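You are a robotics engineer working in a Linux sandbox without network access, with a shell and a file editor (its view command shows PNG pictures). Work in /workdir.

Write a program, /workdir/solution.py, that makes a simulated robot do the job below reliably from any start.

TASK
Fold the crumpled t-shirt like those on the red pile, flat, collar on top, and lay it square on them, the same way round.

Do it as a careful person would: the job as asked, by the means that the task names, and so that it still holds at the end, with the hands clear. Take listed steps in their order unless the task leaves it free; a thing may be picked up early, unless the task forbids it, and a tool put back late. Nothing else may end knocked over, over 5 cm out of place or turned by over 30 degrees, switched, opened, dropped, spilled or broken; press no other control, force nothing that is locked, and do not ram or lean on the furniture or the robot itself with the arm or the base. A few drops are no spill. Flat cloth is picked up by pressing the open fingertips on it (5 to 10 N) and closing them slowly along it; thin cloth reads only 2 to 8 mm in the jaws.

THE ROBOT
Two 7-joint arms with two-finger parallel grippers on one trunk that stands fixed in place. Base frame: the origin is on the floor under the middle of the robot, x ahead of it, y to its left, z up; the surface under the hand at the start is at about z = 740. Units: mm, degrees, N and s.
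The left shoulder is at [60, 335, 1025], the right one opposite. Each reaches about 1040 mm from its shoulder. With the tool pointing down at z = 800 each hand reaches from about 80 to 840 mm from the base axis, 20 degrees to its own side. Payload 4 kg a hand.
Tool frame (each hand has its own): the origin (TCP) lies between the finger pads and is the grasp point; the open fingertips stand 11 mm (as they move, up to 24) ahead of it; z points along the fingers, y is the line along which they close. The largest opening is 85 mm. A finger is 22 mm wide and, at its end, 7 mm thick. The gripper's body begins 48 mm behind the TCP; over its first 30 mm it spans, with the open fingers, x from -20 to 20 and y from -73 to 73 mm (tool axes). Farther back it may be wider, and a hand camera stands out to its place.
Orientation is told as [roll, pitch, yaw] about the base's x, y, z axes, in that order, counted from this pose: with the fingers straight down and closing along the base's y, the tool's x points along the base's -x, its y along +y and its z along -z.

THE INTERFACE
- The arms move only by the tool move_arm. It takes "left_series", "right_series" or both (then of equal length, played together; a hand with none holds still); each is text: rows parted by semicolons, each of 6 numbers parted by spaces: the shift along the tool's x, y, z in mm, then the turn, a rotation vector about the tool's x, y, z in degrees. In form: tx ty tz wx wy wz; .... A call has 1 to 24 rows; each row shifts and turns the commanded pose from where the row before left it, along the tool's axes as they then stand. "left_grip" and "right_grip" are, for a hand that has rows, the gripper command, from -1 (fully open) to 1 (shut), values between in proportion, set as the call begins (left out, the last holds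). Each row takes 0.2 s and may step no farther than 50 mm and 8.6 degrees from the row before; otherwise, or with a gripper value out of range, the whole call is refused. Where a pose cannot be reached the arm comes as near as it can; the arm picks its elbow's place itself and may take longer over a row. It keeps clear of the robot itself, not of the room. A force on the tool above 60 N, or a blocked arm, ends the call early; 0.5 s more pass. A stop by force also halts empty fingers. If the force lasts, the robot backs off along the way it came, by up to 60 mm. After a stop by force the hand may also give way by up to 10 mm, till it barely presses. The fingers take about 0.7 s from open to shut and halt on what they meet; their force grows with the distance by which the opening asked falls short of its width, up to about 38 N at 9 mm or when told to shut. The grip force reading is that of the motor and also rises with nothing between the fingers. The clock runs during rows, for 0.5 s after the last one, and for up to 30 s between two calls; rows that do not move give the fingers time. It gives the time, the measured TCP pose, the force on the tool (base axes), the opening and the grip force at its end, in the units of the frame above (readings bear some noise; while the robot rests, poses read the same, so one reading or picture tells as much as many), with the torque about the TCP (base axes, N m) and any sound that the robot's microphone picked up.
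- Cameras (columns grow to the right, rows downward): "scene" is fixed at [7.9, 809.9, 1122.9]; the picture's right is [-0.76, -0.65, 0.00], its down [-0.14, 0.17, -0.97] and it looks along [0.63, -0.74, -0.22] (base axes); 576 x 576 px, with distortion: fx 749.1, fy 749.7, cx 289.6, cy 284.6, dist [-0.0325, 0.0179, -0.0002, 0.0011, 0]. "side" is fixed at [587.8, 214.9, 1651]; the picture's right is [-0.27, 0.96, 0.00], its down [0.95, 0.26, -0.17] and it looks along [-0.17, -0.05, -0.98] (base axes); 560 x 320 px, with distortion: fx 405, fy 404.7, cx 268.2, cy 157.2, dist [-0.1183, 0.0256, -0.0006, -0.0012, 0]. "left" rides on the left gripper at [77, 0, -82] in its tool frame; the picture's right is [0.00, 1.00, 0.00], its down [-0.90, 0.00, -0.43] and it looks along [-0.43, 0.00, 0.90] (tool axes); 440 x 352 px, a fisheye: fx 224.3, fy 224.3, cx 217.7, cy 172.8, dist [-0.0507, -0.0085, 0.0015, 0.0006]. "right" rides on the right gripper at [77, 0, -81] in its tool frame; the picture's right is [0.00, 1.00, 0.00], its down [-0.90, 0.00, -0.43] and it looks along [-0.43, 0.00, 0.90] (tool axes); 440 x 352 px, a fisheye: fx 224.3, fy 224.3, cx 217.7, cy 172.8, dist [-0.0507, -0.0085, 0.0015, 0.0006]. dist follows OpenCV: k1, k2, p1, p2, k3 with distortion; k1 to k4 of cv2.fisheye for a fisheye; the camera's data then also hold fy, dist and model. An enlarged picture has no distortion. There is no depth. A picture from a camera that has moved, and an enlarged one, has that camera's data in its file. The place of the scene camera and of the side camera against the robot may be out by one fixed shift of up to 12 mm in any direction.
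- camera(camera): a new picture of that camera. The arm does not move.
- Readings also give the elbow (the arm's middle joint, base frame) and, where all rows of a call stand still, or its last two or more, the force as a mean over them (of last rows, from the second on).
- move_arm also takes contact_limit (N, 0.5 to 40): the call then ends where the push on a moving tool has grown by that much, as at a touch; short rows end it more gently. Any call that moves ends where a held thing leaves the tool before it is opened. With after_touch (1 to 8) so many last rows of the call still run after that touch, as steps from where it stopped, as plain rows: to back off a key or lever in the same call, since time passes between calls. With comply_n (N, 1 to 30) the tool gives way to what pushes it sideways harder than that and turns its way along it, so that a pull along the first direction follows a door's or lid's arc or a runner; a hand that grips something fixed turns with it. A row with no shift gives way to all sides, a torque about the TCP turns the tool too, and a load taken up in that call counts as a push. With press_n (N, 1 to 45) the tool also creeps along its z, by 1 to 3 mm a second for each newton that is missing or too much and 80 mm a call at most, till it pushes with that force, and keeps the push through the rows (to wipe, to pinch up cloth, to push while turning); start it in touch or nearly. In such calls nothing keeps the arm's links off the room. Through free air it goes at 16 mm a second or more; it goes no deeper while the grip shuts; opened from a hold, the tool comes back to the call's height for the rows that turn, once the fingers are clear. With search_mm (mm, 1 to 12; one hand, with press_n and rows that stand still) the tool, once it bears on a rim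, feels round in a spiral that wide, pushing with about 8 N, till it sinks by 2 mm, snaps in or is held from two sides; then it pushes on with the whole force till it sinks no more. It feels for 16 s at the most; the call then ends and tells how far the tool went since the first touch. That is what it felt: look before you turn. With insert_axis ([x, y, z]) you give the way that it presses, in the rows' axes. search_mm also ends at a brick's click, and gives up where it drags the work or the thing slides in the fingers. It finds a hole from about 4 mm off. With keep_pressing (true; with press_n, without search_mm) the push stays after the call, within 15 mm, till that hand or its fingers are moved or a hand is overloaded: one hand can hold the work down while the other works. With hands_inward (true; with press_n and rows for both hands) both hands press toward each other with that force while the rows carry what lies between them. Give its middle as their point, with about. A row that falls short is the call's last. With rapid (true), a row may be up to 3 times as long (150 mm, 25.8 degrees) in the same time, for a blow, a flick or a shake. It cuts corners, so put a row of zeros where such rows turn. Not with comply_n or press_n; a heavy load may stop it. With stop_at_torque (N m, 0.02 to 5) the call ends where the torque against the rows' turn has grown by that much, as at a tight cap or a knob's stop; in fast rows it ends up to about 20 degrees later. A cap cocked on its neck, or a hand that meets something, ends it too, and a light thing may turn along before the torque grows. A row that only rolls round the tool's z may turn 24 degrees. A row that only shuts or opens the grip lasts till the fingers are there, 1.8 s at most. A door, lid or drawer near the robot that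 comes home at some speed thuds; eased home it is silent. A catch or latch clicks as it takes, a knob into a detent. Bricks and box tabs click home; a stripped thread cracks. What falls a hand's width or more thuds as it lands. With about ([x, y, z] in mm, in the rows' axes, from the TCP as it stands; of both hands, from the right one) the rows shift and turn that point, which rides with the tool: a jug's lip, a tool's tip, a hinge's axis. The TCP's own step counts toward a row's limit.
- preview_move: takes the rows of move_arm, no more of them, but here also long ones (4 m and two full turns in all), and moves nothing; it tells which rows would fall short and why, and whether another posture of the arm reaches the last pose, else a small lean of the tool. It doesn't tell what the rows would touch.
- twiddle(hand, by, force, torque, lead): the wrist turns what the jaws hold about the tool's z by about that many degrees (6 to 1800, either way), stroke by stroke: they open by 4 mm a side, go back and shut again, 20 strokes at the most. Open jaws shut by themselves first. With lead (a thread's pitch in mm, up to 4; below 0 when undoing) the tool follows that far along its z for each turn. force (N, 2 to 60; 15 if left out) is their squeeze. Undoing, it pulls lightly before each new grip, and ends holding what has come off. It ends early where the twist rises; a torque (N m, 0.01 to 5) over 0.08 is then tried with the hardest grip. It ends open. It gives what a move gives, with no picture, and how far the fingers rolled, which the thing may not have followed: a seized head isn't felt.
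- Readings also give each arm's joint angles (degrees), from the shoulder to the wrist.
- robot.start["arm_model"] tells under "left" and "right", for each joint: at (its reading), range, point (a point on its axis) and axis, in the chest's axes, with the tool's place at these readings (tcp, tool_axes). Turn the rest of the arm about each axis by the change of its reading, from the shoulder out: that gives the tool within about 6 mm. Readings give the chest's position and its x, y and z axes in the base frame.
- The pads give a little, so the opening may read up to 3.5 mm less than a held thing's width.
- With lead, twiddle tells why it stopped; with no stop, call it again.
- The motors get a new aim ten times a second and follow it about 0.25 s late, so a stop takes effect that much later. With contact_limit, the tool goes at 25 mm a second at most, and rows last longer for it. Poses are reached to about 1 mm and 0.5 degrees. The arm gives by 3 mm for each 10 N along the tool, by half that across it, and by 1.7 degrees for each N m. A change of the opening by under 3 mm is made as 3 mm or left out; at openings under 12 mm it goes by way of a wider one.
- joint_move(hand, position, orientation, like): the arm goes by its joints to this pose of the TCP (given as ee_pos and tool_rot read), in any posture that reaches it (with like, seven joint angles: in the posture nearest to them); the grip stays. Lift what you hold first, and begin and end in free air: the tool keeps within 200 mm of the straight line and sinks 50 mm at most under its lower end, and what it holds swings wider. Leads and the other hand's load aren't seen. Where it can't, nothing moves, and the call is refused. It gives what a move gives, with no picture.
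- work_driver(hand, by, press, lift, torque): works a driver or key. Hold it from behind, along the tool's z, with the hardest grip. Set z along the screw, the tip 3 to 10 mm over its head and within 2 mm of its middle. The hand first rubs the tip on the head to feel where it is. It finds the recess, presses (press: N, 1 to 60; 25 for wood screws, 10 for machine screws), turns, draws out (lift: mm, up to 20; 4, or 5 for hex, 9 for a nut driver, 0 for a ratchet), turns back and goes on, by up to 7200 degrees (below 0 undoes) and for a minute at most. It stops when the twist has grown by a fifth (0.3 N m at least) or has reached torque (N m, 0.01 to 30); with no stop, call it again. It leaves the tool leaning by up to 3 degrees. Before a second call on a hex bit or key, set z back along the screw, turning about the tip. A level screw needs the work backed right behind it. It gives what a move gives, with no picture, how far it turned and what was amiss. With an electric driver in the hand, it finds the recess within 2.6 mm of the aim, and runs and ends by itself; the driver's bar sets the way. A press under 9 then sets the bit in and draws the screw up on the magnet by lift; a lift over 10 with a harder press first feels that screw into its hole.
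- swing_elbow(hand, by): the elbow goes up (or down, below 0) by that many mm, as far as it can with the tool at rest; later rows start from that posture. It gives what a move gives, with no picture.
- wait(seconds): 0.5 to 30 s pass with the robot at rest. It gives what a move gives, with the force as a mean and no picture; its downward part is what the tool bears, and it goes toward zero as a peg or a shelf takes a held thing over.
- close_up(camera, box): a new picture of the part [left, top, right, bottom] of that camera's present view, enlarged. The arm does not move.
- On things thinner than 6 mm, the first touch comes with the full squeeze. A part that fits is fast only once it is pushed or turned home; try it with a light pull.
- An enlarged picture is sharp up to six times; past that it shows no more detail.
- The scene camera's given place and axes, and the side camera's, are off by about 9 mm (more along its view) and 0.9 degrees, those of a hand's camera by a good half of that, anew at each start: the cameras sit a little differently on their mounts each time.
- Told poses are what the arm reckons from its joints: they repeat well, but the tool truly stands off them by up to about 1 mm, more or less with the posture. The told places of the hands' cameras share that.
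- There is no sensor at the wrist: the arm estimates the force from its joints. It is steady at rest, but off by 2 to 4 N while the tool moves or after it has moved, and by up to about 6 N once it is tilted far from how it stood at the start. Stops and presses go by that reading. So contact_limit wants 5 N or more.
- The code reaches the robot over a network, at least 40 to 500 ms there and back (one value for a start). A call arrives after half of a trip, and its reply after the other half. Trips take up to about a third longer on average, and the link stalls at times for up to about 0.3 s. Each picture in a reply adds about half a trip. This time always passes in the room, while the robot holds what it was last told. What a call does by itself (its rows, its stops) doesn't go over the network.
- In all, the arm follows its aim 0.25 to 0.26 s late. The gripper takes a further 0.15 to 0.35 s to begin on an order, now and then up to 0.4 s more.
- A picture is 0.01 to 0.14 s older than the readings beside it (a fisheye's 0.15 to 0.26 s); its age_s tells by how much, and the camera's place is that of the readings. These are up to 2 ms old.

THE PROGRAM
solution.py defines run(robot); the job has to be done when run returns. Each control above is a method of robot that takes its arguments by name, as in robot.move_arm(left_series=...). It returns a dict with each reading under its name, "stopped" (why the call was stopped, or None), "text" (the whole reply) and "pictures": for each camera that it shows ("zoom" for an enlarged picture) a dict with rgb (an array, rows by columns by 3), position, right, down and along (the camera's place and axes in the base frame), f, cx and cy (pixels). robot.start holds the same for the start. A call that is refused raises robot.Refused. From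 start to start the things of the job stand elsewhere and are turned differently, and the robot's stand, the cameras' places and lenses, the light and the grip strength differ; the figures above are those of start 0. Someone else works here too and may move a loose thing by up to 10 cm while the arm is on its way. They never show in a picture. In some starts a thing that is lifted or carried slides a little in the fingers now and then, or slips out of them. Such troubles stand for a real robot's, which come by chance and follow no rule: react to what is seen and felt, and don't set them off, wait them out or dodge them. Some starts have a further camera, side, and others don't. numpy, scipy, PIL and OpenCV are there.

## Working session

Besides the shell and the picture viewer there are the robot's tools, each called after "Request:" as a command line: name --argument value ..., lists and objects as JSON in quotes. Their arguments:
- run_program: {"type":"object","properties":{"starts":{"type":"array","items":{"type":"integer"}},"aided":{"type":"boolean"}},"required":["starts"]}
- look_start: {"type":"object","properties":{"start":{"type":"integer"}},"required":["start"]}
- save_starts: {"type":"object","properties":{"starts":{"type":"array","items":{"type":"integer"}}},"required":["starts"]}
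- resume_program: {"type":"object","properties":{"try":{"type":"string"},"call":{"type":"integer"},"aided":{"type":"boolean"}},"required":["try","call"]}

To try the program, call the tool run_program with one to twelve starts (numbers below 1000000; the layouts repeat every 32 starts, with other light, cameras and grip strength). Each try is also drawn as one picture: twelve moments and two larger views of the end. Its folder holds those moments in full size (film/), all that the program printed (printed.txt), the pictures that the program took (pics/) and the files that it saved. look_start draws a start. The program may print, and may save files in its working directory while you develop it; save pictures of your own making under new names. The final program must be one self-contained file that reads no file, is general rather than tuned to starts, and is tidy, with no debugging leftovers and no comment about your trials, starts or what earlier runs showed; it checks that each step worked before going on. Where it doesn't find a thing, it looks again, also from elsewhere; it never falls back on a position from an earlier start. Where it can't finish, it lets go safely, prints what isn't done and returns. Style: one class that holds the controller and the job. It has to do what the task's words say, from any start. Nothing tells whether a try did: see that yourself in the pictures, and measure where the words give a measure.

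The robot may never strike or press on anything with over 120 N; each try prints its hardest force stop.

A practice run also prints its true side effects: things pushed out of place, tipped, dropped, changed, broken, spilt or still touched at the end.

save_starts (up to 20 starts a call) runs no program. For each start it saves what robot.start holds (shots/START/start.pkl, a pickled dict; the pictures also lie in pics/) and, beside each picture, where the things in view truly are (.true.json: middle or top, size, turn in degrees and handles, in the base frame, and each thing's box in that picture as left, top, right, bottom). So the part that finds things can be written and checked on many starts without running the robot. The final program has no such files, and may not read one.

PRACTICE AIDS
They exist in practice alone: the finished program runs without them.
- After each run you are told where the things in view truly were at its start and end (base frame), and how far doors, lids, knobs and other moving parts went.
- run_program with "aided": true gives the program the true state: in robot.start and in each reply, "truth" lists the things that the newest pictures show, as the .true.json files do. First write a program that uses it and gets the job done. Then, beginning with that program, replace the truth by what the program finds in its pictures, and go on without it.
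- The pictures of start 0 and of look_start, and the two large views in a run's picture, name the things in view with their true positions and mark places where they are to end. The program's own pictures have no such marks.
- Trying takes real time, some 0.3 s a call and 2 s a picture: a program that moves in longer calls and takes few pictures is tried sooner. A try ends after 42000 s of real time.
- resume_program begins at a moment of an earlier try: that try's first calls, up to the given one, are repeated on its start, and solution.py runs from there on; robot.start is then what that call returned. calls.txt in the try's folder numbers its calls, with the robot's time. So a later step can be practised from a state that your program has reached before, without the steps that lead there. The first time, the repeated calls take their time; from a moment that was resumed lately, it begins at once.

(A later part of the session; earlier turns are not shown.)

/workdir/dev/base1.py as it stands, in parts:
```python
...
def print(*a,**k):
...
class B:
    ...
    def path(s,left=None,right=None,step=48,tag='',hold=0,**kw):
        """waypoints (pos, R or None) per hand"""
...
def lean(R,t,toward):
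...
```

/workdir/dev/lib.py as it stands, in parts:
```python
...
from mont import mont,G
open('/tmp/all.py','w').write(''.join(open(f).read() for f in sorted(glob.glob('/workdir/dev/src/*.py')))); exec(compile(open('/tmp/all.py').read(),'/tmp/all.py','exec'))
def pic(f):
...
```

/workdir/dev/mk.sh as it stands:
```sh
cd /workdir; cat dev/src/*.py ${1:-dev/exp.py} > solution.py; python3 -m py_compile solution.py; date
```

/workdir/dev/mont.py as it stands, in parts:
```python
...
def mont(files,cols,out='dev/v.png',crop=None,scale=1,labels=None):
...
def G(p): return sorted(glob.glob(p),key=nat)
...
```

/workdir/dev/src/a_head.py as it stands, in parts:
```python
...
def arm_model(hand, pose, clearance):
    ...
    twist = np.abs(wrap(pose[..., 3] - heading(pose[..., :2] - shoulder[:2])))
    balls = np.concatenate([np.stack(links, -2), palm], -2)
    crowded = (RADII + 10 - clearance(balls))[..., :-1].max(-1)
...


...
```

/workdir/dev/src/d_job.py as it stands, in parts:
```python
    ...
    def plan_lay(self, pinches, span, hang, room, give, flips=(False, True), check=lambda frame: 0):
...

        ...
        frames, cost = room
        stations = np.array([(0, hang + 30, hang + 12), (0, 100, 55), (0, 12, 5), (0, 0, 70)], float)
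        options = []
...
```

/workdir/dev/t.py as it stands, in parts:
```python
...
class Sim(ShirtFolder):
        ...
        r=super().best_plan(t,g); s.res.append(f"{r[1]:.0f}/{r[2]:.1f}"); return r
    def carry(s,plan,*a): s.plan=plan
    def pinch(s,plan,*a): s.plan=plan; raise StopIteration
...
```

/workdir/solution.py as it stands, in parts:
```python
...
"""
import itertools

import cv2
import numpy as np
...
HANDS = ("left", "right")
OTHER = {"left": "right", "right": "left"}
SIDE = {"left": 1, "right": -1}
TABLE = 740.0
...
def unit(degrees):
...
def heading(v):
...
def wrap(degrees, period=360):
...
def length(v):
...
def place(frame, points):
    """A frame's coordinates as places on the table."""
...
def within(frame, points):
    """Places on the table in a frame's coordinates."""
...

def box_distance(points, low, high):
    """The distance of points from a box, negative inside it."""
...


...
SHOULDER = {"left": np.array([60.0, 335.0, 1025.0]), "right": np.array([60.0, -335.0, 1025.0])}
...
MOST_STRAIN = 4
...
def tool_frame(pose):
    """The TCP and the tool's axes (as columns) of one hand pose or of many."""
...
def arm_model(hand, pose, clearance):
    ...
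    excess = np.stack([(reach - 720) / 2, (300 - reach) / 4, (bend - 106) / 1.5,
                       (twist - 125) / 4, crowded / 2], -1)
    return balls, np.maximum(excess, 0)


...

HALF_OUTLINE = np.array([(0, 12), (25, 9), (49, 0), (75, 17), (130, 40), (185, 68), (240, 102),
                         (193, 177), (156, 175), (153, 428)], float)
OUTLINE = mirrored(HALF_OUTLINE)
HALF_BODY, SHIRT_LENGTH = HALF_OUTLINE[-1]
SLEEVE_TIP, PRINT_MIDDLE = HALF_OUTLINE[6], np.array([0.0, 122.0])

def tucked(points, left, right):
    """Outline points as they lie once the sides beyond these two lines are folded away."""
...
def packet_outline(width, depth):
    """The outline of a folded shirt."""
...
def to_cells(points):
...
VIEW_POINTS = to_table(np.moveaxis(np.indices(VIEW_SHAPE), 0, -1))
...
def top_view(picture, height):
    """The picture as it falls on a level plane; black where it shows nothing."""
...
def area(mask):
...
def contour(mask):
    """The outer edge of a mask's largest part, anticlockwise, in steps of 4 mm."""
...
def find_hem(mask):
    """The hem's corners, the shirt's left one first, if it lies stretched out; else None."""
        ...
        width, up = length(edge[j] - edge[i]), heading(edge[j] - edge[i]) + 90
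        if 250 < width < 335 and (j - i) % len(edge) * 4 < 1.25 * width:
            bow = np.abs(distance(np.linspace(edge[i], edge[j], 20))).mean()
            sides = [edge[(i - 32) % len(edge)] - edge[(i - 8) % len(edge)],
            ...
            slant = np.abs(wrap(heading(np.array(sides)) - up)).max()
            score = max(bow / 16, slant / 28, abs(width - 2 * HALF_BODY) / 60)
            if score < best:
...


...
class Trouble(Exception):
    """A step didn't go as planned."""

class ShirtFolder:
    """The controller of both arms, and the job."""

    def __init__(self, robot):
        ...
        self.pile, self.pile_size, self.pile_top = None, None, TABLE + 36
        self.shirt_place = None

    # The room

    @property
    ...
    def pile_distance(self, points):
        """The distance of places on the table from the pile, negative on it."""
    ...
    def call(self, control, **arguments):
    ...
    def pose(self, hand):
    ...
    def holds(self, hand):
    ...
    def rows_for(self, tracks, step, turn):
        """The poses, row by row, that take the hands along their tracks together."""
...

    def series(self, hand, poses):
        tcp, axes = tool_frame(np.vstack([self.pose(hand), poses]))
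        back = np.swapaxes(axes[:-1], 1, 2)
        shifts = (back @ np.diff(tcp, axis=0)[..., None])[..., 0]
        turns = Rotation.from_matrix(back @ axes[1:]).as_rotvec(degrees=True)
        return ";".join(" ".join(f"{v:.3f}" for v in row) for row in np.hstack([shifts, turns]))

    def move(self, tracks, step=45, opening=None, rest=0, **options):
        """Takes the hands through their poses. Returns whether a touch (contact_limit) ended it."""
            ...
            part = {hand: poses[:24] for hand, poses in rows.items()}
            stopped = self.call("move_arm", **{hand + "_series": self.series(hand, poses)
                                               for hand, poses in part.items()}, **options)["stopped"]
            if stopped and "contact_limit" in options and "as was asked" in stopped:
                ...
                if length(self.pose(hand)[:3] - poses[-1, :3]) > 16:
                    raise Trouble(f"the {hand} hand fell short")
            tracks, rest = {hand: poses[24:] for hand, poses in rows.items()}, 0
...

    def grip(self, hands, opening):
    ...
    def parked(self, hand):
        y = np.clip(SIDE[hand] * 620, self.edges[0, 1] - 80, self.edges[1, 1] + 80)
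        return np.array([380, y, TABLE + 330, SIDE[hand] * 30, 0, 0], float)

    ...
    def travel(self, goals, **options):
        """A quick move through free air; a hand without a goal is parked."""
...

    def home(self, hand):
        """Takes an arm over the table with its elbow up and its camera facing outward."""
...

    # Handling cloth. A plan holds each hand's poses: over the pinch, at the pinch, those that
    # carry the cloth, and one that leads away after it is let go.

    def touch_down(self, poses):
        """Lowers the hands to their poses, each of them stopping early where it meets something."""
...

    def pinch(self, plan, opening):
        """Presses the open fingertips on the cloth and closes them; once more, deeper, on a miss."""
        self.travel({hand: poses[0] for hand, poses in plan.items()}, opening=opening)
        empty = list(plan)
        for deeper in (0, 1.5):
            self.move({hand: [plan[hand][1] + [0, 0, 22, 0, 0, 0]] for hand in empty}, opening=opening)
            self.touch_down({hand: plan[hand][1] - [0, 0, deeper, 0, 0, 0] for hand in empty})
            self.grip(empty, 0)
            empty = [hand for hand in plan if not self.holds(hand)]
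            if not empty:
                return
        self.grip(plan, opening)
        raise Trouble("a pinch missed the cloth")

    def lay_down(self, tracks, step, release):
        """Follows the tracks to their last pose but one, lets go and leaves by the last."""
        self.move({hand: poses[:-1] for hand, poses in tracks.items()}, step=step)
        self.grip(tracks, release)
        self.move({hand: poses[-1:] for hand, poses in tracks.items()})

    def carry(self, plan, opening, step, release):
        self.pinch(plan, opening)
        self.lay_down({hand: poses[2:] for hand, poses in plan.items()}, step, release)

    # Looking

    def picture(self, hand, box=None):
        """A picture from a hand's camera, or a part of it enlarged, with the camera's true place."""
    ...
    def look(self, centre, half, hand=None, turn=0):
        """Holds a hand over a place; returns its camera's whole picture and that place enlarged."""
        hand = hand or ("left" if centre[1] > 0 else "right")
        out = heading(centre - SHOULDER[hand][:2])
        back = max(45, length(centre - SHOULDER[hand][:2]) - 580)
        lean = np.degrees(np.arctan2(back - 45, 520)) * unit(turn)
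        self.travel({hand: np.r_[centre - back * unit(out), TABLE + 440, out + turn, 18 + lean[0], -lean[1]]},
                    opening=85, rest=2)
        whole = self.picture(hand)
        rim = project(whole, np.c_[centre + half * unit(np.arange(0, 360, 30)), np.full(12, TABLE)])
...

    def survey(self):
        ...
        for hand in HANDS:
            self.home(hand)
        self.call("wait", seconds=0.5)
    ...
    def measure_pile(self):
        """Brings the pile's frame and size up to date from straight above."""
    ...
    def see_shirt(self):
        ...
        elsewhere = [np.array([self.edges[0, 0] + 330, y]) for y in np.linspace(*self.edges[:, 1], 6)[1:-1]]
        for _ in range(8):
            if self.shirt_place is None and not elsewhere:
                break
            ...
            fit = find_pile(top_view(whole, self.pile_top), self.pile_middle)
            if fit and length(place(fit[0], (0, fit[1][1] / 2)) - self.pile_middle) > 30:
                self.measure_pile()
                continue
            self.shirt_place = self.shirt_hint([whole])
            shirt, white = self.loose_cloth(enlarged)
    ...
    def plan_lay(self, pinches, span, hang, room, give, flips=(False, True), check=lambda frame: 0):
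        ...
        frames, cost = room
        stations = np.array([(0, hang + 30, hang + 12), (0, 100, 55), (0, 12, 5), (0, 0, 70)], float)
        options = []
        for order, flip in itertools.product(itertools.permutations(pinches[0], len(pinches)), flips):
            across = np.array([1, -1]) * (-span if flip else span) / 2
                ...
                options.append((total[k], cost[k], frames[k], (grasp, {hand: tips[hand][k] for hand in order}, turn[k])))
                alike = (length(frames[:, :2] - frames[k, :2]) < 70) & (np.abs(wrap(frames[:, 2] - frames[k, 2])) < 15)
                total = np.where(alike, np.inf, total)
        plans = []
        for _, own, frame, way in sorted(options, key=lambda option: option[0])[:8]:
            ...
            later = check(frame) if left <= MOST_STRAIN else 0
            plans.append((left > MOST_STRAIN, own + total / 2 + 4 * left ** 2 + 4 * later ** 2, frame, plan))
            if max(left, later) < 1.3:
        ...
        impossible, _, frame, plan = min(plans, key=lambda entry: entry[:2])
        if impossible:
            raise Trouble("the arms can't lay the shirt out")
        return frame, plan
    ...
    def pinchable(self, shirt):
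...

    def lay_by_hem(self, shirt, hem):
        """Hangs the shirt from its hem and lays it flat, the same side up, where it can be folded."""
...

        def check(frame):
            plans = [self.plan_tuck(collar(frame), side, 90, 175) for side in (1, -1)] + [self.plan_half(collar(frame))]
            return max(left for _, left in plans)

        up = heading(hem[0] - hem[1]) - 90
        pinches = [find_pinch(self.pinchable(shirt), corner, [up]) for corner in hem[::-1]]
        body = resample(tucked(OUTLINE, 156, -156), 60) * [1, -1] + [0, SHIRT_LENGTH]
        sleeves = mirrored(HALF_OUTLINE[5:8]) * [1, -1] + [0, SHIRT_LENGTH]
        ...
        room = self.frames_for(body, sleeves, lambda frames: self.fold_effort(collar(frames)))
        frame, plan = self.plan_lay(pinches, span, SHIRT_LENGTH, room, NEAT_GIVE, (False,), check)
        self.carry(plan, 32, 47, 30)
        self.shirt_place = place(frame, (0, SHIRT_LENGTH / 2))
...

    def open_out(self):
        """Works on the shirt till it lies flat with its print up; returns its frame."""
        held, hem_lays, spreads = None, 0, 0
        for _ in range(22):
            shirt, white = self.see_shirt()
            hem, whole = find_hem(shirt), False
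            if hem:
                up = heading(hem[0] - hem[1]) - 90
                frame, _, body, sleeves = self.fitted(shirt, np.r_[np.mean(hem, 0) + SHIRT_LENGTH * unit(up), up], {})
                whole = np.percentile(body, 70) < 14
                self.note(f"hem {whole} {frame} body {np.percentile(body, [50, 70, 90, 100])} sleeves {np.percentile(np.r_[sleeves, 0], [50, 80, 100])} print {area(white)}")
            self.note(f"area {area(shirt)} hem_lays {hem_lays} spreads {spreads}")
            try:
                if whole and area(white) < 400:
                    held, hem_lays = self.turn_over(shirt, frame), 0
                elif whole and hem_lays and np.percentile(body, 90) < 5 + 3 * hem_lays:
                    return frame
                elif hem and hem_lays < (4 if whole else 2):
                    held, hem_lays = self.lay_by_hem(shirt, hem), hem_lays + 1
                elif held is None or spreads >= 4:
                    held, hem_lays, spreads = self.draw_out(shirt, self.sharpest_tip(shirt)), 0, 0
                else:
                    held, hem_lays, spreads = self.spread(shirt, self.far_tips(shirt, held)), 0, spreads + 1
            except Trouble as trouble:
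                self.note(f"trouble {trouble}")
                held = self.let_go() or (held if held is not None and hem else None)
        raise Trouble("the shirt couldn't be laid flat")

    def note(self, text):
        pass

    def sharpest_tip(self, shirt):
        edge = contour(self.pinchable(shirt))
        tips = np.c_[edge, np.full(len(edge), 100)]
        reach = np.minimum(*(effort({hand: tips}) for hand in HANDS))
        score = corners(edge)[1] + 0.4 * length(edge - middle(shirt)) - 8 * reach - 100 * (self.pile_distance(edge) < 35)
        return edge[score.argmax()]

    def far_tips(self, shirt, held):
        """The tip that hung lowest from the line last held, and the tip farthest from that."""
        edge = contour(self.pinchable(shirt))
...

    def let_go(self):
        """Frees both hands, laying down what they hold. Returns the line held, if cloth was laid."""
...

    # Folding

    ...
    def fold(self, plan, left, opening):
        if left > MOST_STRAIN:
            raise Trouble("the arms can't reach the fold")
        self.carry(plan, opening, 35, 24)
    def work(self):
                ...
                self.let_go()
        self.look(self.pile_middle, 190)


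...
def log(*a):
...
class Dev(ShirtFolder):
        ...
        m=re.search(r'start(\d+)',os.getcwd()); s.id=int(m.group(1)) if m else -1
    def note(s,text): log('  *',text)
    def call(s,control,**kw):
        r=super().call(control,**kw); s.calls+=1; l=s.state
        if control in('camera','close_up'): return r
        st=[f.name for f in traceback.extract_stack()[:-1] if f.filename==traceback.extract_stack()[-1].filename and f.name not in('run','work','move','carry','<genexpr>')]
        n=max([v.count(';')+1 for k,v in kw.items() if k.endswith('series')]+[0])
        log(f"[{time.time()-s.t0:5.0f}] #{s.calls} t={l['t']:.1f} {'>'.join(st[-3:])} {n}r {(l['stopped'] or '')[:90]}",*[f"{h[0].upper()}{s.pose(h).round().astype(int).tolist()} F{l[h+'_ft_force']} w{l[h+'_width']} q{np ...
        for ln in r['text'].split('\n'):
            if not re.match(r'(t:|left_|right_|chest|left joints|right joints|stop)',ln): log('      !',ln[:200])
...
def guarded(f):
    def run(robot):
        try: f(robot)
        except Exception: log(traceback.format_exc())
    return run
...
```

```bash
cd /workdir; cp -r dev/src dev/src016; cat > dev/ed.py <<'E'
def sub(f,a,b,n=1):
    p='/workdir/dev/src/'+f+'.py'; s=open(p).read(); assert s.count(a)>=1,(f,a); assert n is None or s.count(a)==n,(f,a,s.count(a)); open(p,'w').write(s.replace(a,b))
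def cut(f,a,z,b):
    p='/workdir/dev/src/'+f+'.py'; s=open(p).read(); i=s.index(a); j=s.index(z,i+1) if z else len(s); open(p,'w').write(s[:i]+b+s[j:])
E
python3 - <<'E'
import sys; sys.path.insert(0,'dev')
from ed import *
sub('a_head','import itertools\n','import itertools\nfrom contextlib import suppress\n')
sub('a_head','(twist - 125) / 4, crowded / 2]','(twist - 125) / 4, crowded / 1.2]')
cut('b_see','HALF_OUTLINE = np','OUTLINE = mirrored','''HALF_OUTLINE = np.array([(0, 12), (25, 10), (51, 0), (75, 15), (130, 41), (185, 69), (243, 104),
                         (196, 180), (160, 178), (157, 435)], float)
''')
sub('b_see','np.array([0.0, 122.0])','np.array([0.0, 128.0])')
cut('b_see','            bow = np.abs(','            sides =','''            bow = distance(np.linspace(edge[i], edge[j], 24)[2:-2])
''')
sub('b_see','max(bow / 16, slant / 28, abs(width - 2 * HALF_BODY) / 60)','max(bow.max() / 18, -bow.min() / 22, slant / 22, abs(width - 2 * HALF_BODY) / 64)')
sub('b_see','if 250 < width < 335 and','if 250 < width < 340 and')

sub('c_ctl','''class ShirtFolder:''','''class OutOfReach(Trouble):
    """The arms can't follow a plan."""


class ShirtFolder:''')
sub('c_ctl','''        self.shirt_place = None

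''','''        self.shirt_place = None
        self.last_lay, self.shunned = None, []

''')
sub('c_ctl','''    def series(self, hand, poses):
        tcp, axes = tool_frame(np.vstack([self.pose(hand), poses]))
        back = np.swapaxes(axes[:-1], 1, 2)
        shifts = (back @ np.diff(tcp, axis=0)[..., None])[..., 0]
        turns = Rotation.from_matrix(back @ axes[1:]).as_rotvec(degrees=True)
        return ";".join(" ".join(f"{v:.3f}" for v in row) for row in np.hstack([shifts, turns]))
''','''    def series(self, rows):
        """These poses as the steps that move_arm takes."""
        arguments = {}
        for hand, poses in rows.items():
            tcp, axes = tool_frame(np.vstack([self.pose(hand), poses]))
            back = np.swapaxes(axes[:-1], 1, 2)
            shifts = (back @ np.diff(tcp, axis=0)[..., None])[..., 0]
            turns = Rotation.from_matrix(back @ axes[1:]).as_rotvec(degrees=True)
            arguments[hand + "_series"] = ";".join(" ".join(f"{v:.3f}" for v in row) for row in np.hstack([shifts, turns]))
        return arguments

    def rehearse(self, tracks):
        """Makes sure that the arms, as they stand, can follow these tracks."""
        for step in (150, 250, 500):
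            rows = self.rows_for(tracks, step, step / 6)
            if len(next(iter(rows.values()))) <= 24:
                break
        if "fall short" in self.call("preview_move", **self.series(rows))["text"]:
            raise OutOfReach("the arms would fall short")
''')
sub('c_ctl','''self.call("move_arm", **{hand + "_series": self.series(hand, poses)
                                               for hand, poses in part.items()}, **options)["stopped"]''','''self.call("move_arm", **self.series(part), **options)["stopped"]''')
sub('c_ctl','raise Trouble(f"the {hand} hand fell short")','raise OutOfReach(f"the {hand} hand fell short")')
sub('c_ctl','np.array([380, y, TABLE + 330, SIDE[hand] * 30, 0, 0], float)','np.array([430, y, TABLE + 280, SIDE[hand] * 30, 0, 0], float)')
cut('c_ctl','    def home(self','    # Handling cloth','''    def bearing(self, hand, pose):
        return heading(pose[:2] - SHOULDER[hand][:2])

    def wound_up(self, hand):
        """Whether an arm's first joint has turned far away from its hand, and so toward its stop."""
        return abs(self.state[hand + "_joint angles"][0] + SIDE[hand] * self.bearing(hand, self.pose(hand))) > 70

    def unwind(self, hand, pose):
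        """Takes an arm to a pose by its joints, into the posture with the elbow up."""
        tcp, axes = tool_frame(pose)
        turn = Rotation.from_matrix(axes * [-1, 1, -1]).as_euler("xyz", degrees=True)
        out = self.bearing(hand, pose)
        self.call("joint_move", hand=hand, position=tcp.tolist(), orientation=turn.tolist(),
                  like=[float(-SIDE[hand] * out), 10, 0, 80, 0, 80, float(SIDE[hand] * wrap(out - pose[3]))])

    def rise(self, hands):
        """Lifts those of these hands that are low."""
        for hand in hands:
            if self.pose(hand)[2] < TABLE + 120:
                with suppress(Trouble):
                    self.move({hand: [np.r_[self.pose(hand)[:2], TABLE + 150, self.pose(hand)[3:]]]})

    def park(self):
        """Takes both hands aside, with the arms in their plain posture."""
        try:
            self.travel({})
        except OutOfReach:
            self.rise(HANDS)
        for hand in HANDS:
            if self.wound_up(hand) or length(self.pose(hand)[:3] - self.parked(hand)[:3]) > 40:
                self.unwind(hand, self.parked(hand))

''')
cut('c_ctl','    def pinch(self','    def carry(','''    def pinch(self, plan, opening):
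        """Presses the open fingertips on the cloth and closes them; once more, deeper, on a miss."""
        self.park()
        self.travel({hand: poses[0] for hand, poses in plan.items()}, opening=opening)
        self.rehearse({hand: poses[1:-1] for hand, poses in plan.items()})
        empty = list(plan)
        for deeper, above in ((0, 54), (1.5, 20)):
            self.move({hand: [plan[hand][1] + [0, 0, above, 0, 0, 0]] for hand in empty}, opening=opening)
            self.touch_down({hand: plan[hand][1] - [0, 0, deeper, 0, 0, 0] for hand in empty})
            self.grip(empty, 0)
            empty = [hand for hand in plan if not self.holds(hand)]
            if not empty:
                return
        self.grip(plan, opening)
        raise Trouble("a pinch missed the cloth")

    def lay_down(self, tracks, step, release):
        """Follows the tracks, gently to their last pose but one, lets go there and leaves by the last."""
        self.move({hand: poses[:-2] for hand, poses in tracks.items()}, step=step)
        self.move({hand: poses[-2:-1] for hand, poses in tracks.items()}, contact_limit=15)
        self.grip(tracks, release)
        try:
            self.move({hand: poses[-1:] for hand, poses in tracks.items()})
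        except OutOfReach:
            self.rise(tracks)

''')
sub('c_ctl','''        self.travel({hand: np.r_[centre - back * unit(out), TABLE + 440, out + turn, 18 + lean[0], -lean[1]]},
                    opening=85, rest=2)
''','''        pose = np.r_[centre - back * unit(out), TABLE + 440, out + turn, 18 + lean[0], -lean[1]]
        try:
            self.travel({hand: pose}, opening=85, rest=2)
        except OutOfReach:
            self.park()
            self.travel({hand: pose}, opening=85, rest=2)
''')
sub('c_ctl','out = heading(centre - SHOULDER[hand][:2])','out = self.bearing(hand, centre)')
sub('c_ctl','self.home(hand)','self.unwind(hand, np.array([400, SIDE[hand] * 280, TABLE + 450, 0, 28, 0], float))')
sub('c_ctl','''        for _ in range(8):
            if self.shirt_place is None and''','''        pile_checked = False
        for _ in range(8):
            if self.shirt_place is None and''')
sub('c_ctl','''            if fit and length(place(fit[0], (0, fit[1][1] / 2)) - self.pile_middle) > 30:
                self.measure_pile()
                continue
''','''            if not pile_checked and fit and length(place(fit[0], (0, fit[1][1] / 2)) - self.pile_middle) > 30:
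                self.measure_pile()
                pile_checked = True
''')

sub('d_job','(0, 100, 55), (0, 12, 5)','(0, 62, 52), (0, 12, 5)')
sub('d_job','''        options = []
''','''        landing = place(frames[:, None], list(itertools.product(np.linspace(-span / 2, span / 2, 7), (0, 35, 70))))
        cost = cost + 1000 * (self.pile_distance(landing).min(-1) < 32) + sum(40 * alike(frames, frame) for frame in self.shunned)
        options = []
''')
sub('d_job','''                alike = (length(frames[:, :2] - frames[k, :2]) < 70) & (np.abs(wrap(frames[:, 2] - frames[k, 2])) < 15)
                total = np.where(alike, np.inf, total)
''','''                total = np.where(alike(frames, frames[k]), np.inf, total)
''')
sub('a_head','''def box_distance''','''def alike(frames, frame):
    return (length(frames[:, :2] - frame[:2]) < 70) & (np.abs(wrap(frames[:, 2] - frame[2])) < 15)


def box_distance''')
sub('d_job','plans.append((left > MOST_STRAIN, own','plans.append((left > MOST_STRAIN or own > 1000, own')
sub('d_job','''        if impossible:
            raise Trouble("the arms can't lay the shirt out")''','''        self.last_lay = frame
        if impossible:
            raise OutOfReach("the arms can't lay the shirt out")''')
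sub('d_job','''        def check(frame):
            plans = [self.plan_tuck(collar(frame), side, 90, 175) for side in (1, -1)] + [self.plan_half(collar(frame))]
            return max(left for _, left in plans)

''','')
sub('d_job','NEAT_GIVE, (False,), check)','NEAT_GIVE, (False,),\n                                    lambda frame: self.fold_strain(collar(frame)))')
sub('d_job','''    def lay_by_hem(''','''    def fold_strain(self, frame):
        """By how far the arms would be past their limits in folding a shirt that lies flat in this frame."""
        plans = [self.plan_tuck(frame, side, 90, 175) for side in (1, -1)] + [self.plan_half(frame)]
        return max(left for _, left in plans)

    def lay_by_hem(''')
sub('d_job','tucked(OUTLINE, 156, -156)','tucked(OUTLINE, 160, -160)')

cut('e_job','    def open_out(','    def note(','''    def open_out(self):
        """Works on the shirt till it lies flat with its print up; returns its frame."""
        held, hem_lays, spreads, setbacks = None, 0, 0, 0
        for _ in range(30):
            shirt, white = self.see_shirt()
            hem, whole = find_hem(shirt), False
            if hem:
                up = heading(hem[0] - hem[1]) - 90
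                frame, _, body, sleeves = self.fitted(shirt, np.r_[np.mean(hem, 0) + SHIRT_LENGTH * unit(up), up], {})
                whole = np.percentile(body, 70) < 14
                self.note(f"hem {whole} {frame} body {np.percentile(body, [50, 70, 90, 100])} sleeves {np.percentile(np.r_[sleeves, 0], [50, 80, 100])} print {area(white)}")
            self.note(f"area {area(shirt)} hem_lays {hem_lays} spreads {spreads}")
            if whole and area(white) > 1500 and np.percentile(body, 90) < 6 + 3 * hem_lays:
                if self.fold_strain(frame) <= MOST_STRAIN:
                    return frame
                self.note("folds out of reach")
                self.shunned.append(self.last_lay)
            try:
                if setbacks >= 3:
                    held, hem_lays, spreads = self.draw_out(shirt, self.any_spot(shirt)), 0, 0
                elif whole and area(white) < 400:
                    held, hem_lays, spreads = self.turn_over(shirt, frame), 0, 0
                elif hem and hem_lays < (4 if whole else 2):
                    held, hem_lays = self.lay_by_hem(shirt, hem), hem_lays + 1
                elif held is None or spreads >= 7:
                    held, hem_lays, spreads = self.draw_out(shirt, self.sharpest_tip(shirt)), 0, 0
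                else:
                    tips = self.outer_tips(shirt, held) if hem_lays else self.far_tips(shirt, held)
                    held, hem_lays, spreads = self.spread(shirt, tips), 0, spreads + 1
                setbacks = 0
            except Trouble as trouble:
                self.note(f"trouble {trouble}")
                setbacks += 1
                if isinstance(trouble, OutOfReach):
                    self.shunned.append(self.last_lay)
                laid = self.let_go()
                if laid is not None:
                    held, hem_lays = laid, 0
        raise Trouble("the shirt couldn't be laid flat")

''')
cut('e_job','    def let_go(','    # Folding','''    def outer_tips(self, shirt, hem):
        """The two tips that reach out farthest to the sides, well away from the hem: the sleeves."""
        edge = contour(self.pinchable(shirt))
        across, depth = np.moveaxis(within(np.r_[hem[0], heading(hem[0] - hem[1]) - 90], edge), -1, 0)
        return tuple(edge[(side * across + 0.5 * np.minimum(depth, 330)).argmax()] for side in (1, -1))

    def any_spot(self, shirt):
        spots = VIEW_POINTS[self.pinchable(shirt)]
        return spots[self.random.integers(len(spots))]

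    def let_go(self):
        """Frees and parks both hands, laying down what they hold. Returns the line held, if cloth was laid."""
        holder = min(filter(self.holds, HANDS), default=None,
                     key=lambda hand: length(self.pose(hand)[:2] - SHOULDER[hand][:2]))
        self.grip([hand for hand in HANDS if hand != holder], 45)
        self.rise(HANDS)
        held = None
        if holder:
            with suppress(Trouble):
                high = np.array([520, SIDE[holder] * 300, TABLE + 480, 0, 15, 0], float)
                self.unwind(OTHER[holder], self.parked(OTHER[holder]))
                self.unwind(holder, high)
                frame, plan = self.plan_strip({holder: high[[0, 1, 3]]})
                self.lay_down({holder: plan[holder][4:]}, 49, 32)
                self.shirt_place, held = place(frame, (0, 230)), place(frame, [(1, 0), (-1, 0)])
            self.grip([holder], 45)
            self.rise([holder])
        self.park()
        return held

''')
sub('c_ctl','self.last_lay, self.shunned = None, []','self.last_lay, self.shunned = np.zeros(3), []\n        self.random = np.random.default_rng(0)')
sub('e_job','''        if left > MOST_STRAIN:
            raise Trouble("the arms can't reach the fold")''','''        if left > 2 * MOST_STRAIN:
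            raise OutOfReach("the arms can't reach the fold")''')
sub('e_job','''        self.look(self.pile_middle, 190)
''','''        self.final()
''')
sub('y_dev',"        if control in('camera','close_up'): return r\n","""        if control in('camera','close_up'): return r
        if control=='preview_move':
            log('      preview',r['text'][:250]); return r
        if time.time()-s.t0>s.limit or 'passed its limit' in (l['stopped'] or ''): log('ABORT',l['stopped']); raise SystemExit
""")
sub('y_dev',"    def note(s,text)","""    limit=3900
    def final(s):
        s.shots=[s.look(s.pile_middle,190)[1],s.look(s.pile_middle,190,None,70)[1]]; s.truth(); log('FINAL pile',s.pile,s.pile_size,s.pile_top)
        pickle.dump({k:v for k,v in vars(s).items() if k in('mounts','edges','pile','pile_size','pile_top','shirt_place','calls','shots')},open('final.pkl','wb'))
        s.view=top_view(s.shots[0],s.pile_top+12); s.c=s.pile_middle; s.n+=1
        cv2.polylines(s.view,[to_cells(place(s.pile,packet_outline(*s.pile_size)))[:,::-1].round().astype(np.int32)],True,(0,255,0)); s.save(); s.park()
    def note(s,text)""")
sub('y_dev',"except Exception:","except (Exception,SystemExit):")
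E
cat > dev/exp.py <<'E'
@guarded
def run(robot):
    Dev(robot).work()
E
sh dev/mk.sh; cat dev/t.py | head -60; grep -n "def let_go" -A6 solution.py | head -3
```

```text
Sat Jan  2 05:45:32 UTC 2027
import sys; sys.path.insert(0,'dev')
from lib import *
E=pickle.load(open('dev/E.pkl','rb'))
class R: start={}
class Sim(ShirtFolder):
    def shared_plan(s,t,g):
        n=len(s.res); r=super().shared_plan(t,g); s.res[n:]=[f'<{r[1]:.1f}>']; return r
    def best_plan(s,t,g):
        r=super().best_plan(t,g); s.res.append(f"{r[1]:.0f}/{r[2]:.1f}"); return r
    def carry(s,plan,*a): s.plan=plan
    def pinch(s,plan,*a): s.plan=plan; raise StopIteration
    def plan_lay(s,*a,**k):
        r=super().plan_lay(*a,**k); s.frame=r[0]; s.span=a[1]; return r
T=[]
for k in [int(a) for a in sys.argv[1:]]:
    b=Sim(R); b.edges,c,a=E[k]; b.pile_size=np.array([180,220.]); b.pile=np.r_[c+110*unit(a),a]
    v=np.full(VIEW_SHAPE+(3,),255,np.uint8); (n,r),(f,l)=b.edges; draw(v,np.array([[n,r],[n,l],[f,l],[f,r]]),(0,0,0)); draw(v,place(b.pile,packet_outline(180,220)),(255,0,0))
    for h in HANDS: dot(v,SHOULDER[h][:2]+[45,0],(0,0,0),5)
    def op(name,fn,col,poly):
        b.res=[]; t0=time.time()
        try: r=fn()
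        except StopIteration: r=None
        except Trouble as e: print('   TROUBLE',e); r=None
        (name in('HH','folds','turn') or max(float(x.split('/')[1]) for x in b.res)>2) and print(k,name,b.frame if poly is not None else '',*b.res[-8:],"|",round(time.time()-t0,1),'lean',[int(np.hypot(p[:,4],p[:,5]).max()) for p in b.plan.values()])
        if poly is None: return r
        P=place(b.frame,poly); draw(v,P,col); b.shirt_place=P.mean(0); return filled(P),P
    hc=np.array(__import__('lay').layouts()[k][1]['centre'][:2]); m=filled(hc+100*unit(np.arange(0,360,30))); b.shirt_place=hc
    m,P=op('strip',lambda:b.draw_out(m,hc+100*unit(-60)),(0,160,0),mirrored([(10,0),(70,300),(10,440)]))
    m,P=op('diag',lambda:b.spread(m,(P[0],P[2])),(0,0,255),np.array([(240,0),(100,300),(-240,0)]))
    m,P=op('SS',lambda:b.spread(m,(P[1],P[2])),(0,190,190),mirrored([(240,0),(153,50),(153,335)]))
    HH=OUTLINE*[1,-1]+[0,428]
    m,P=op('HH',lambda:b.lay_by_hem(m,find_hem(m)),(200,0,200),HH); fr=np.r_[place(b.frame,(0,428)),b.frame[2]+180]
    op('folds',lambda:[b.fold(*p,30) for p in (b.plan_half(fr),b.plan_tuck(fr,1,88,185),b.plan_tuck(fr,-1,88,185))],None,None)
    m,P=op('turn',lambda:b.turn_over(m,fr),(255,140,0),mirrored([(160,0),(200,310)]))
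    cv2.putText(v,str(k),(220,60),0,1.5,(0,0,0),2); T.append(v[:,150:950,::-1])
mont(T,3,scale=0.7)
1096:    def let_go(self):
1097-        """Frees and parks both hands, laying down what they hold. Returns the line held, if cloth was laid."""
1098-        holder = min(filter(self.holds, HANDS), default=None,
```

```bash
cd /workdir; sed -i 's/(0, hang + 30, hang + 12)/(0, hang + 36, hang + 12)/' dev/src/d_job.py; python3 dev/t.py 0 3 7 10 9 2>&1 | cut -c1-200; sh dev/mk.sh
```

```text
0 HH [ 328.  237. -170.] 41/1.1 <0.3> <0.3> <0.3> | 3.5 lean [110, 32]
0 folds  <2.3> <0.3> <0.1> | 2.5 lean [32, 28]
0 turn [508. 477. 140.] 23/1.3 27/1.5 15/0.9 | 2.2 lean [66, 40]
3 HH [ 202.  250. -180.] 31/1.8 <6.6> <0.3> <0.4> 28/1.0 <0.8> <0.0> <0.4> | 9.1 lean [54, 24]
3 folds  <0.4> <1.2> <0.0> | 2.4 lean [29, 31]
3 turn [482. 430.  80.] 26/1.1 | 1.2 lean [45, 42]
7 HH [ 328. -119.  170.] <1.2> <0.3> <0.5> 65/0.4 <0.3> <0.0> <6.9> 322/8.7 | 22.5 lean [34, 57]
7 folds  <0.4> <0.1> <0.2> | 3.0 lean [33, 27]
7 turn [ 468. -284. -110.] 13/0.7 | 1.2 lean [0, 62]
10 SS [728. 325.   0.] 34/3.5 12/2.0 5/0.5 | 1.4 lean [20, 0]
10 HH [468. 565. 100.] <0.2> <0.3> 117/7.0 91/5.3 15/0.2 <0.5> <0.1> <0.6> | 9.8 lean [38, 20]
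10 folds  <0.7> <0.2> <0.1> | 2.6 lean [29, 29]
10 turn [ 788. -125.   50.] 39/2.3 63/2.8 64/3.3 48/2.7 78/3.4 16/0.6 | 2.7 lean [24, 44]
9 SS [586. 416.   0.] 46/5.0 2/0.0 | 1.0 lean [18, 0]
9 HH [ 306. -214. -180.] <5.2> <1.5> 14/0.4 <0.0> <0.4> <6.3> 344/7.8 381/8.2 | 10.9 lean [35, 50]
9 folds  <1.3> <0.4> <1.0> | 1.9 lean [28, 15]
9 turn [ 846. -109.  -40.] 8/1.0 | 1.3 lean [4, 42]
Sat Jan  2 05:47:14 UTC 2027
```

```bash
cd /workdir; python3 - <<'E'
import sys; sys.path.insert(0,'dev')
from ed import *
sub('a_head','''    balls = np.concatenate([np.stack(links''','''    lean = np.degrees(np.arccos(np.clip(-axes[..., 2, 2], -1, 1)))
    balls = np.concatenate([np.stack(links''')
sub('a_head','(twist - 125) / 4, crowded','(twist - 125) / 4, (lean - 65) / 5, crowded')
E
python3 dev/t.py 0 1 2>&1 | cut -c1-200; sh dev/mk.sh
```

```text
0 HH [ 328.  237. -170.] 16/0.3 <0.6> <0.3> <0.3> | 3.6 lean [60, 31]
0 folds  <2.3> <0.3> <0.1> | 2.6 lean [32, 28]
0 turn [508. 477. 140.] 23/1.3 27/1.5 16/1.1 | 2.4 lean [65, 40]
1 HH [ 204.    5. -180.] 6/0.1 <0.0> <0.0> <0.3> | 3.8 lean [21, 22]
1 folds  <0.3> <0.0> <0.0> | 3.0 lean [29, 30]
1 turn [564. 200.  60.] 1/0.2 | 1.0 lean [12, 1]
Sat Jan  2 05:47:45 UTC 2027
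```

Request:
run_program --starts '[0,1,2,3,4,5,6,7,8,9,10,11]' --aided true

```text
start 0: the program ran to its end; ended at 460 s after 168 calls; force stops 0; side effects: promo shirt is still touched; picture: runs/019_start0/film.png
truly, at the start (base frame, mm): red kids t-shirt middle [618.0, 325.0, 766.0], its own corners (two of the hem, then the upper outer ends) [[637.0, 324.0, 741.0], [586.0, 369.0, 741.0], [555.0, 396.0, 745.0], [703.0, 276.0, 741.0]], the middle of its top edge [582.0, 435.0, 741.0], 24% lying open; folded kids t-shirt middle [595.0, -15.0, 771.0], turned -96.0 degrees; folded kids t-shirt middle [605.0, -18.0, 750.0], turned -98.0 degrees
truly, at the end (base frame, mm): red kids t-shirt middle [495.0, 316.0, 745.0], its own corners (two of the hem, then the upper outer ends) [[588.0, 548.0, 746.0], [327.0, 500.0, 743.0], [360.0, 203.0, 741.0], [643.0, 281.0, 741.0]], the middle of its top edge [541.0, 119.0, 742.0], 87% lying open; folded kids t-shirt middle [605.0, -18.0, 750.0], turned -98.0 degrees; folded kids t-shirt middle [595.0, -15.0, 771.0], turned -96.0 degrees

start 1: the program ran to its end; ended at 446 s after 193 calls; force stops 0; side effects: promo shirt is still touched; picture: runs/019_start1/film.png
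truly, at the start (base frame, mm): red kids t-shirt middle [451.0, -53.0, 766.0], its own corners (two of the hem, then the upper outer ends) [[467.0, -63.0, 741.0], [445.0, 0.0, 741.0], [430.0, 40.0, 745.0], [502.0, -138.0, 741.0]], the middle of its top edge [472.0, 60.0, 741.0], 24% lying open; folded kids t-shirt middle [396.0, -361.0, 771.0], turned -109.0 degrees; folded kids t-shirt middle [406.0, -359.0, 750.0], turned -112.0 degrees
truly, at the end (base frame, mm): red kids t-shirt middle [589.0, -93.0, 746.0], its own corners (two of the hem, then the upper outer ends) [[371.0, 34.0, 744.0], [367.0, -215.0, 742.0], [656.0, -248.0, 743.0], [666.0, 77.0, 741.0]], the middle of its top edge [776.0, -97.0, 742.0], 84% lying open; folded kids t-shirt middle [407.0, -362.0, 771.0], turned -123.0 degrees; folded kids t-shirt middle [416.0, -360.0, 750.0], turned -126.0 degrees

start 2: the program ran to its end; ended at 477 s after 169 calls; force stops 0; side effects: promo shirt is still touched; picture: runs/019_start2/film.png
truly, at the start (base frame, mm): red kids t-shirt middle [605.0, 61.0, 766.0], its own corners (two of the hem, then the upper outer ends) [[621.0, 49.0, 741.0], [604.0, 114.0, 741.0], [593.0, 155.0, 745.0], [648.0, -28.0, 741.0]], the middle of its top edge [637.0, 171.0, 741.0], 24% lying open; folded kids t-shirt middle [640.0, -241.0, 771.0], turned -60.0 degrees; folded kids t-shirt middle [646.0, -236.0, 750.0], turned -63.0 degrees
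truly, at the end (base frame, mm): red kids t-shirt middle [513.0, 152.0, 747.0], its own corners (two of the hem, then the upper outer ends) [[344.0, -41.0, 742.0], [528.0, -81.0, 741.0], [512.0, 270.0, 745.0], [420.0, 258.0, 741.0]], the middle of its top edge [585.0, 340.0, 742.0], 68% lying open; folded kids t-shirt middle [646.0, -236.0, 750.0], turned -63.0 degrees; folded kids t-shirt middle [640.0, -241.0, 771.0], turned -60.0 degrees

start 3: the program ran to its end; ended at 383 s after 165 calls; force stops 0; side effects: none; picture: runs/019_start3/film.png
truly, at the start (base frame, mm): red kids t-shirt middle [489.0, 324.0, 766.0], its own corners (two of the hem, then the upper outer ends) [[508.0, 320.0, 741.0], [466.0, 372.0, 741.0], [439.0, 405.0, 745.0], [565.0, 261.0, 741.0]], the middle of its top edge [473.0, 438.0, 741.0], 24% lying open; folded kids t-shirt middle [428.0, -31.0, 771.0], turned -85.0 degrees; folded kids t-shirt middle [440.0, -24.0, 750.0], turned -88.0 degrees
truly, at the end (base frame, mm): red kids t-shirt middle [447.0, 245.0, 745.0], its own corners (two of the hem, then the upper outer ends) [[221.0, 407.0, 742.0], [248.0, 142.0, 742.0], [563.0, 50.0, 746.0], [529.0, 387.0, 741.0]], the middle of its top edge [646.0, 240.0, 742.0], 92% lying open

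start 4: the program ran to its end; ended at 437 s after 171 calls; force stops 0; side effects: promo shirt is still touched; picture: runs/019_start4/film.png
truly, at the start (base frame, mm): red kids t-shirt middle [492.0, 9.0, 766.0], its own corners (two of the hem, then the upper outer ends) [[507.0, -4.0, 741.0], [494.0, 62.0, 741.0], [486.0, 103.0, 745.0], [530.0, -83.0, 741.0]], the middle of its top edge [531.0, 117.0, 741.0], 24% lying open; folded kids t-shirt middle [530.0, -348.0, 771.0], turned -123.0 degrees; folded kids t-shirt middle [538.0, -346.0, 750.0], turned -125.0 degrees
truly, at the end (base frame, mm): red kids t-shirt middle [492.0, 52.0, 748.0], its own corners (two of the hem, then the upper outer ends) [[353.0, 264.0, 742.0], [271.0, 118.0, 742.0], [586.0, 4.0, 741.0], [634.0, 103.0, 741.0]], the middle of its top edge [643.0, -77.0, 742.0], 67% lying open; folded kids t-shirt middle [538.0, -346.0, 750.0], turned -125.0 degrees; folded kids t-shirt middle [530.0, -348.0, 771.0], turned -123.0 degrees

start 5: the program ran to its end; ended at 344 s after 154 calls; force stops 0; side effects: none; picture: runs/019_start5/film.png
truly, at the start (base frame, mm): red kids t-shirt middle [516.0, 113.0, 766.0], its own corners (two of the hem, then the upper outer ends) [[534.0, 110.0, 741.0], [491.0, 161.0, 741.0], [464.0, 193.0, 745.0], [593.0, 52.0, 741.0]], the middle of its top edge [496.0, 227.0, 741.0], 24% lying open; folded kids t-shirt middle [599.0, -186.0, 771.0], turned -93.0 degrees; folded kids t-shirt middle [609.0, -186.0, 750.0], turned -96.0 degrees
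truly, at the end (base frame, mm): red kids t-shirt middle [581.0, -185.0, 793.0], its own corners (two of the hem, then the upper outer ends) [[679.0, -145.0, 788.0], [680.0, -262.0, 792.0], [638.0, -171.0, 787.0], [635.0, -206.0, 794.0]], the middle of its top edge [693.0, -199.0, 784.0], 29% lying open

start 6: the program ran to its end; ended at 471 s after 187 calls; force stops 0; side effects: none; picture: runs/019_start6/film.png
truly, at the start (base frame, mm): red kids t-shirt middle [619.0, 192.0, 766.0], its own corners (two of the hem, then the upper outer ends) [[635.0, 182.0, 741.0], [613.0, 245.0, 741.0], [598.0, 285.0, 745.0], [670.0, 107.0, 741.0]], the middle of its top edge [641.0, 305.0, 741.0], 24% lying open; folded kids t-shirt middle [650.0, -76.0, 771.0], turned -122.0 degrees; folded kids t-shirt middle [658.0, -73.0, 750.0], turned -124.0 degrees
truly, at the end (base frame, mm): red kids t-shirt middle [659.0, -65.0, 797.0], its own corners (two of the hem, then the upper outer ends) [[762.0, -44.0, 792.0], [712.0, -149.0, 792.0], [684.0, -112.0, 792.0], [720.0, -43.0, 788.0]], the middle of its top edge [745.0, -149.0, 784.0], 29% lying open; folded kids t-shirt middle [657.0, -72.0, 771.0], turned -125.0 degrees; folded kids t-shirt middle [665.0, -70.0, 750.0], turned -128.0 degrees

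start 7: the program ran to its end; ended at 376 s after 167 calls; force stops 0; side effects: none; picture: runs/019_start7/film.png
truly, at the start (base frame, mm): red kids t-shirt middle [610.0, 398.0, 766.0], its own corners (two of the hem, then the upper outer ends) [[627.0, 390.0, 741.0], [598.0, 451.0, 741.0], [580.0, 489.0, 745.0], [669.0, 319.0, 741.0]], the middle of its top edge [620.0, 513.0, 741.0], 24% lying open; folded kids t-shirt middle [617.0, 122.0, 771.0], turned -111.0 degrees; folded kids t-shirt middle [627.0, 125.0, 750.0], turned -114.0 degrees
truly, at the end (base frame, mm): red kids t-shirt middle [605.0, 128.0, 797.0], its own corners (two of the hem, then the upper outer ends) [[715.0, 159.0, 792.0], [662.0, 56.0, 790.0], [663.0, 97.0, 799.0], [655.0, 144.0, 799.0]], the middle of its top edge [704.0, 80.0, 784.0], 30% lying open

start 8: the program ran to its end; ended at 394 s after 175 calls; force stops 0; side effects: promo shirt is still touched; picture: runs/019_start8/film.png
truly, at the start (base frame, mm): red kids t-shirt middle [578.0, 24.0, 766.0], its own corners (two of the hem, then the upper outer ends) [[596.0, 18.0, 741.0], [559.0, 74.0, 741.0], [536.0, 109.0, 745.0], [648.0, -47.0, 741.0]], the middle of its top edge [572.0, 138.0, 741.0], 24% lying open; folded kids t-shirt middle [520.0, -338.0, 771.0], turned -112.0 degrees; folded kids t-shirt middle [529.0, -334.0, 750.0], turned -115.0 degrees
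truly, at the end (base frame, mm): red kids t-shirt middle [491.0, -181.0, 758.0], its own corners (two of the hem, then the upper outer ends) [[340.0, -125.0, 746.0], [370.0, -177.0, 764.0], [700.0, -164.0, 741.0], [424.0, -135.0, 741.0]], the middle of its top edge [559.0, -175.0, 742.0], 29% lying open; folded kids t-shirt middle [520.0, -338.0, 771.0], turned -112.0 degrees; folded kids t-shirt middle [529.0, -334.0, 750.0], turned -115.0 degrees

start 9: the program ran to its end; ended at 419 s after 161 calls; force stops 0; side effects: promo shirt is still touched; picture: runs/019_start9/film.png
truly, at the start (base frame, mm): red kids t-shirt middle [473.0, 390.0, 766.0], its own corners (two of the hem, then the upper outer ends) [[492.0, 390.0, 741.0], [441.0, 433.0, 741.0], [409.0, 460.0, 745.0], [560.0, 342.0, 741.0]], the middle of its top edge [435.0, 499.0, 741.0], 24% lying open; folded kids t-shirt middle [400.0, 86.0, 771.0], turned -117.0 degrees; folded kids t-shirt middle [409.0, 90.0, 750.0], turned -120.0 degrees
truly, at the end (base frame, mm): red kids t-shirt middle [445.0, -217.0, 751.0], its own corners (two of the hem, then the upper outer ends) [[229.0, -150.0, 742.0], [219.0, -262.0, 743.0], [558.0, -223.0, 753.0], [549.0, -265.0, 741.0]], the middle of its top edge [631.0, -245.0, 742.0], 46% lying open; folded kids t-shirt middle [400.0, 86.0, 771.0], turned -117.0 degrees; folded kids t-shirt middle [409.0, 90.0, 750.0], turned -120.0 degrees

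start 10: the program ran to its end; ended at 422 s after 164 calls; force stops 0; side effects: promo shirt is still touched; picture: runs/019_start10/film.png
truly, at the start (base frame, mm): red kids t-shirt middle [586.0, 334.0, 766.0], its own corners (two of the hem, then the upper outer ends) [[605.0, 330.0, 741.0], [563.0, 382.0, 741.0], [537.0, 415.0, 745.0], [661.0, 270.0, 741.0]], the middle of its top edge [571.0, 448.0, 741.0], 24% lying open; folded kids t-shirt middle [487.0, 22.0, 771.0], turned -95.0 degrees; folded kids t-shirt middle [497.0, 20.0, 750.0], turned -98.0 degrees
truly, at the end (base frame, mm): red kids t-shirt middle [518.0, 20.0, 808.0], its own corners (two of the hem, then the upper outer ends) [[611.0, 70.0, 774.0], [595.0, -31.0, 786.0], [571.0, 29.0, 788.0], [545.0, 18.0, 786.0]], the middle of its top edge [613.0, 8.0, 759.0], 24% lying open; folded kids t-shirt middle [487.0, 22.0, 771.0], turned -95.0 degrees; folded kids t-shirt middle [497.0, 20.0, 750.0], turned -98.0 degrees

start 11: the program ran to its end; ended at 382 s after 172 calls; force stops 0; side effects: promo shirt is still touched; picture: runs/019_start11/film.png
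truly, at the start (base frame, mm): red kids t-shirt middle [455.0, -17.0, 766.0], its own corners (two of the hem, then the upper outer ends) [[472.0, -24.0, 741.0], [440.0, 34.0, 741.0], [419.0, 71.0, 745.0], [519.0, -93.0, 741.0]], the middle of its top edge [458.0, 98.0, 741.0], 24% lying open; folded kids t-shirt middle [544.0, -444.0, 771.0], turned -68.0 degrees; folded kids t-shirt middle [552.0, -436.0, 750.0], turned -70.0 degrees
truly, at the end (base frame, mm): red kids t-shirt middle [669.0, -90.0, 751.0], its own corners (two of the hem, then the upper outer ends) [[735.0, -227.0, 768.0], [700.0, -188.0, 756.0], [664.0, 62.0, 744.0], [526.0, -134.0, 741.0]], the middle of its top edge [631.0, 78.0, 768.0], 46% lying open; folded kids t-shirt middle [552.0, -436.0, 750.0], turned -70.0 degrees; folded kids t-shirt middle [544.0, -444.0, 771.0], turned -68.0 degrees
```

```bash
cd /workdir; cat > dev/sm.sh <<'E'
cd /workdir; for d in $(ls -dv runs/$1_start*); do echo "== ${d##*_}: $(grep -E '^\[' $d/log.txt | tail -1 | cut -c1-20) $(grep -E 'lay_down>grip|\* trouble|folds out|ABORT|FINAL|Error' $d/log.txt | sed -E 's/.* (\w+)>lay_down>grip.*/\1/; s/  \* trouble (.{0,60}).*/[!\1]/; s/FINAL.*/FINAL/; s/lay_by_hem/hem/; s/draw_out/strip/' | tr '\n' ' ')"; done
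E
sh dev/sm.sh 019; python3 - <<'E'
import sys; sys.path.insert(0,'dev')
from mont import *
fs=[]
for s in (5,6,7,10):
    f=G(f'runs/019_start{s}/c*.png'); fs+=f+[np.zeros((320,320,3),np.uint8)]*(-len(f)%7)
print(len(fs)); mont(fs,7,scale=0.72)
E
```

```text
== start0: [ 3898] #167 t=456.6 strip spread spread spread hem hem spread hem hem ABORT None     if time.time()-s.t0>s.limit or 'passed its limit' in (l['stopped'] or ''): log('ABORT',l['stopped']); raise SystemExit 
== start1: [ 3880] #192 t=440.8 strip spread spread hem hem spread turn_over hem hem spread ABORT None     if time.time()-s.t0>s.limit or 'passed its limit' in (l['stopped'] or ''): log('ABORT',l['stopped']); raise SystemExit 
== start2: [ 3886] #168 t=473.2 strip spread spread hem turn_over spread spread hem hem ABORT None     if time.time()-s.t0>s.limit or 'passed its limit' in (l['stopped'] or ''): log('ABORT',l['stopped']); raise SystemExit 
== start3: [ 3900] #162 t=376.7 strip spread spread spread hem turn_over spread spread hem ABORT None     if time.time()-s.t0>s.limit or 'passed its limit' in (l['stopped'] or ''): log('ABORT',l['stopped']); raise SystemExit 
== start4: [ 3864] #170 t=431.7 strip spread spread hem hem spread turn_over hem hem ABORT None     if time.time()-s.t0>s.limit or 'passed its limit' in (l['stopped'] or ''): log('ABORT',l['stopped']); raise SystemExit 
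== start5: [ 3508] #154 t=343.9 strip spread spread spread hem fold fold fold FINAL 
== start6: [ 3897] #186 t=469.8 strip spread spread hem spread hem hem hem fold fold fold ABORT None     if time.time()-s.t0>s.limit or 'passed its limit' in (l['stopped'] or ''): log('ABORT',l['stopped']); raise SystemExit 
== start7: [ 3689] #167 t=376.0 strip spread spread spread spread hem fold fold fold FINAL 
== start8: [ 3896] #174 t=392.1 strip spread spread spread spread hem turn_over hem spread ABORT None     if time.time()-s.t0>s.limit or 'passed its limit' in (l['stopped'] or ''): log('ABORT',l['stopped']); raise SystemExit 
== start9: [ 3882] #160 t=417.0 strip spread spread spread hem turn_over hem fold ABORT None     if time.time()-s.t0>s.limit or 'passed its limit' in (l['stopped'] or ''): log('ABORT',l['stopped']); raise SystemExit 
== start10: [ 3886] #163 t=420.2 strip [!the arm stopped in row 1 (right hand): the held thing left t] let_go spread spread spread hem fold fold ABORT None     if time.time()-s.t0>s.limit or 'passed its limit' in (l['stopped'] or ''): log('ABORT',l['stopped']); raise SystemExit 
== start11: [ 3884] #171 t=379.5 strip spread spread spread spread spread spread [!the arm stopped in row 3 (right hand): the held thing left t] let_go ABORT None     if time.time()-s.t0>s.limit or 'passed its limit' in (l['stopped'] or ''): log('ABORT',l['stopped']); raise SystemExit 
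56
```

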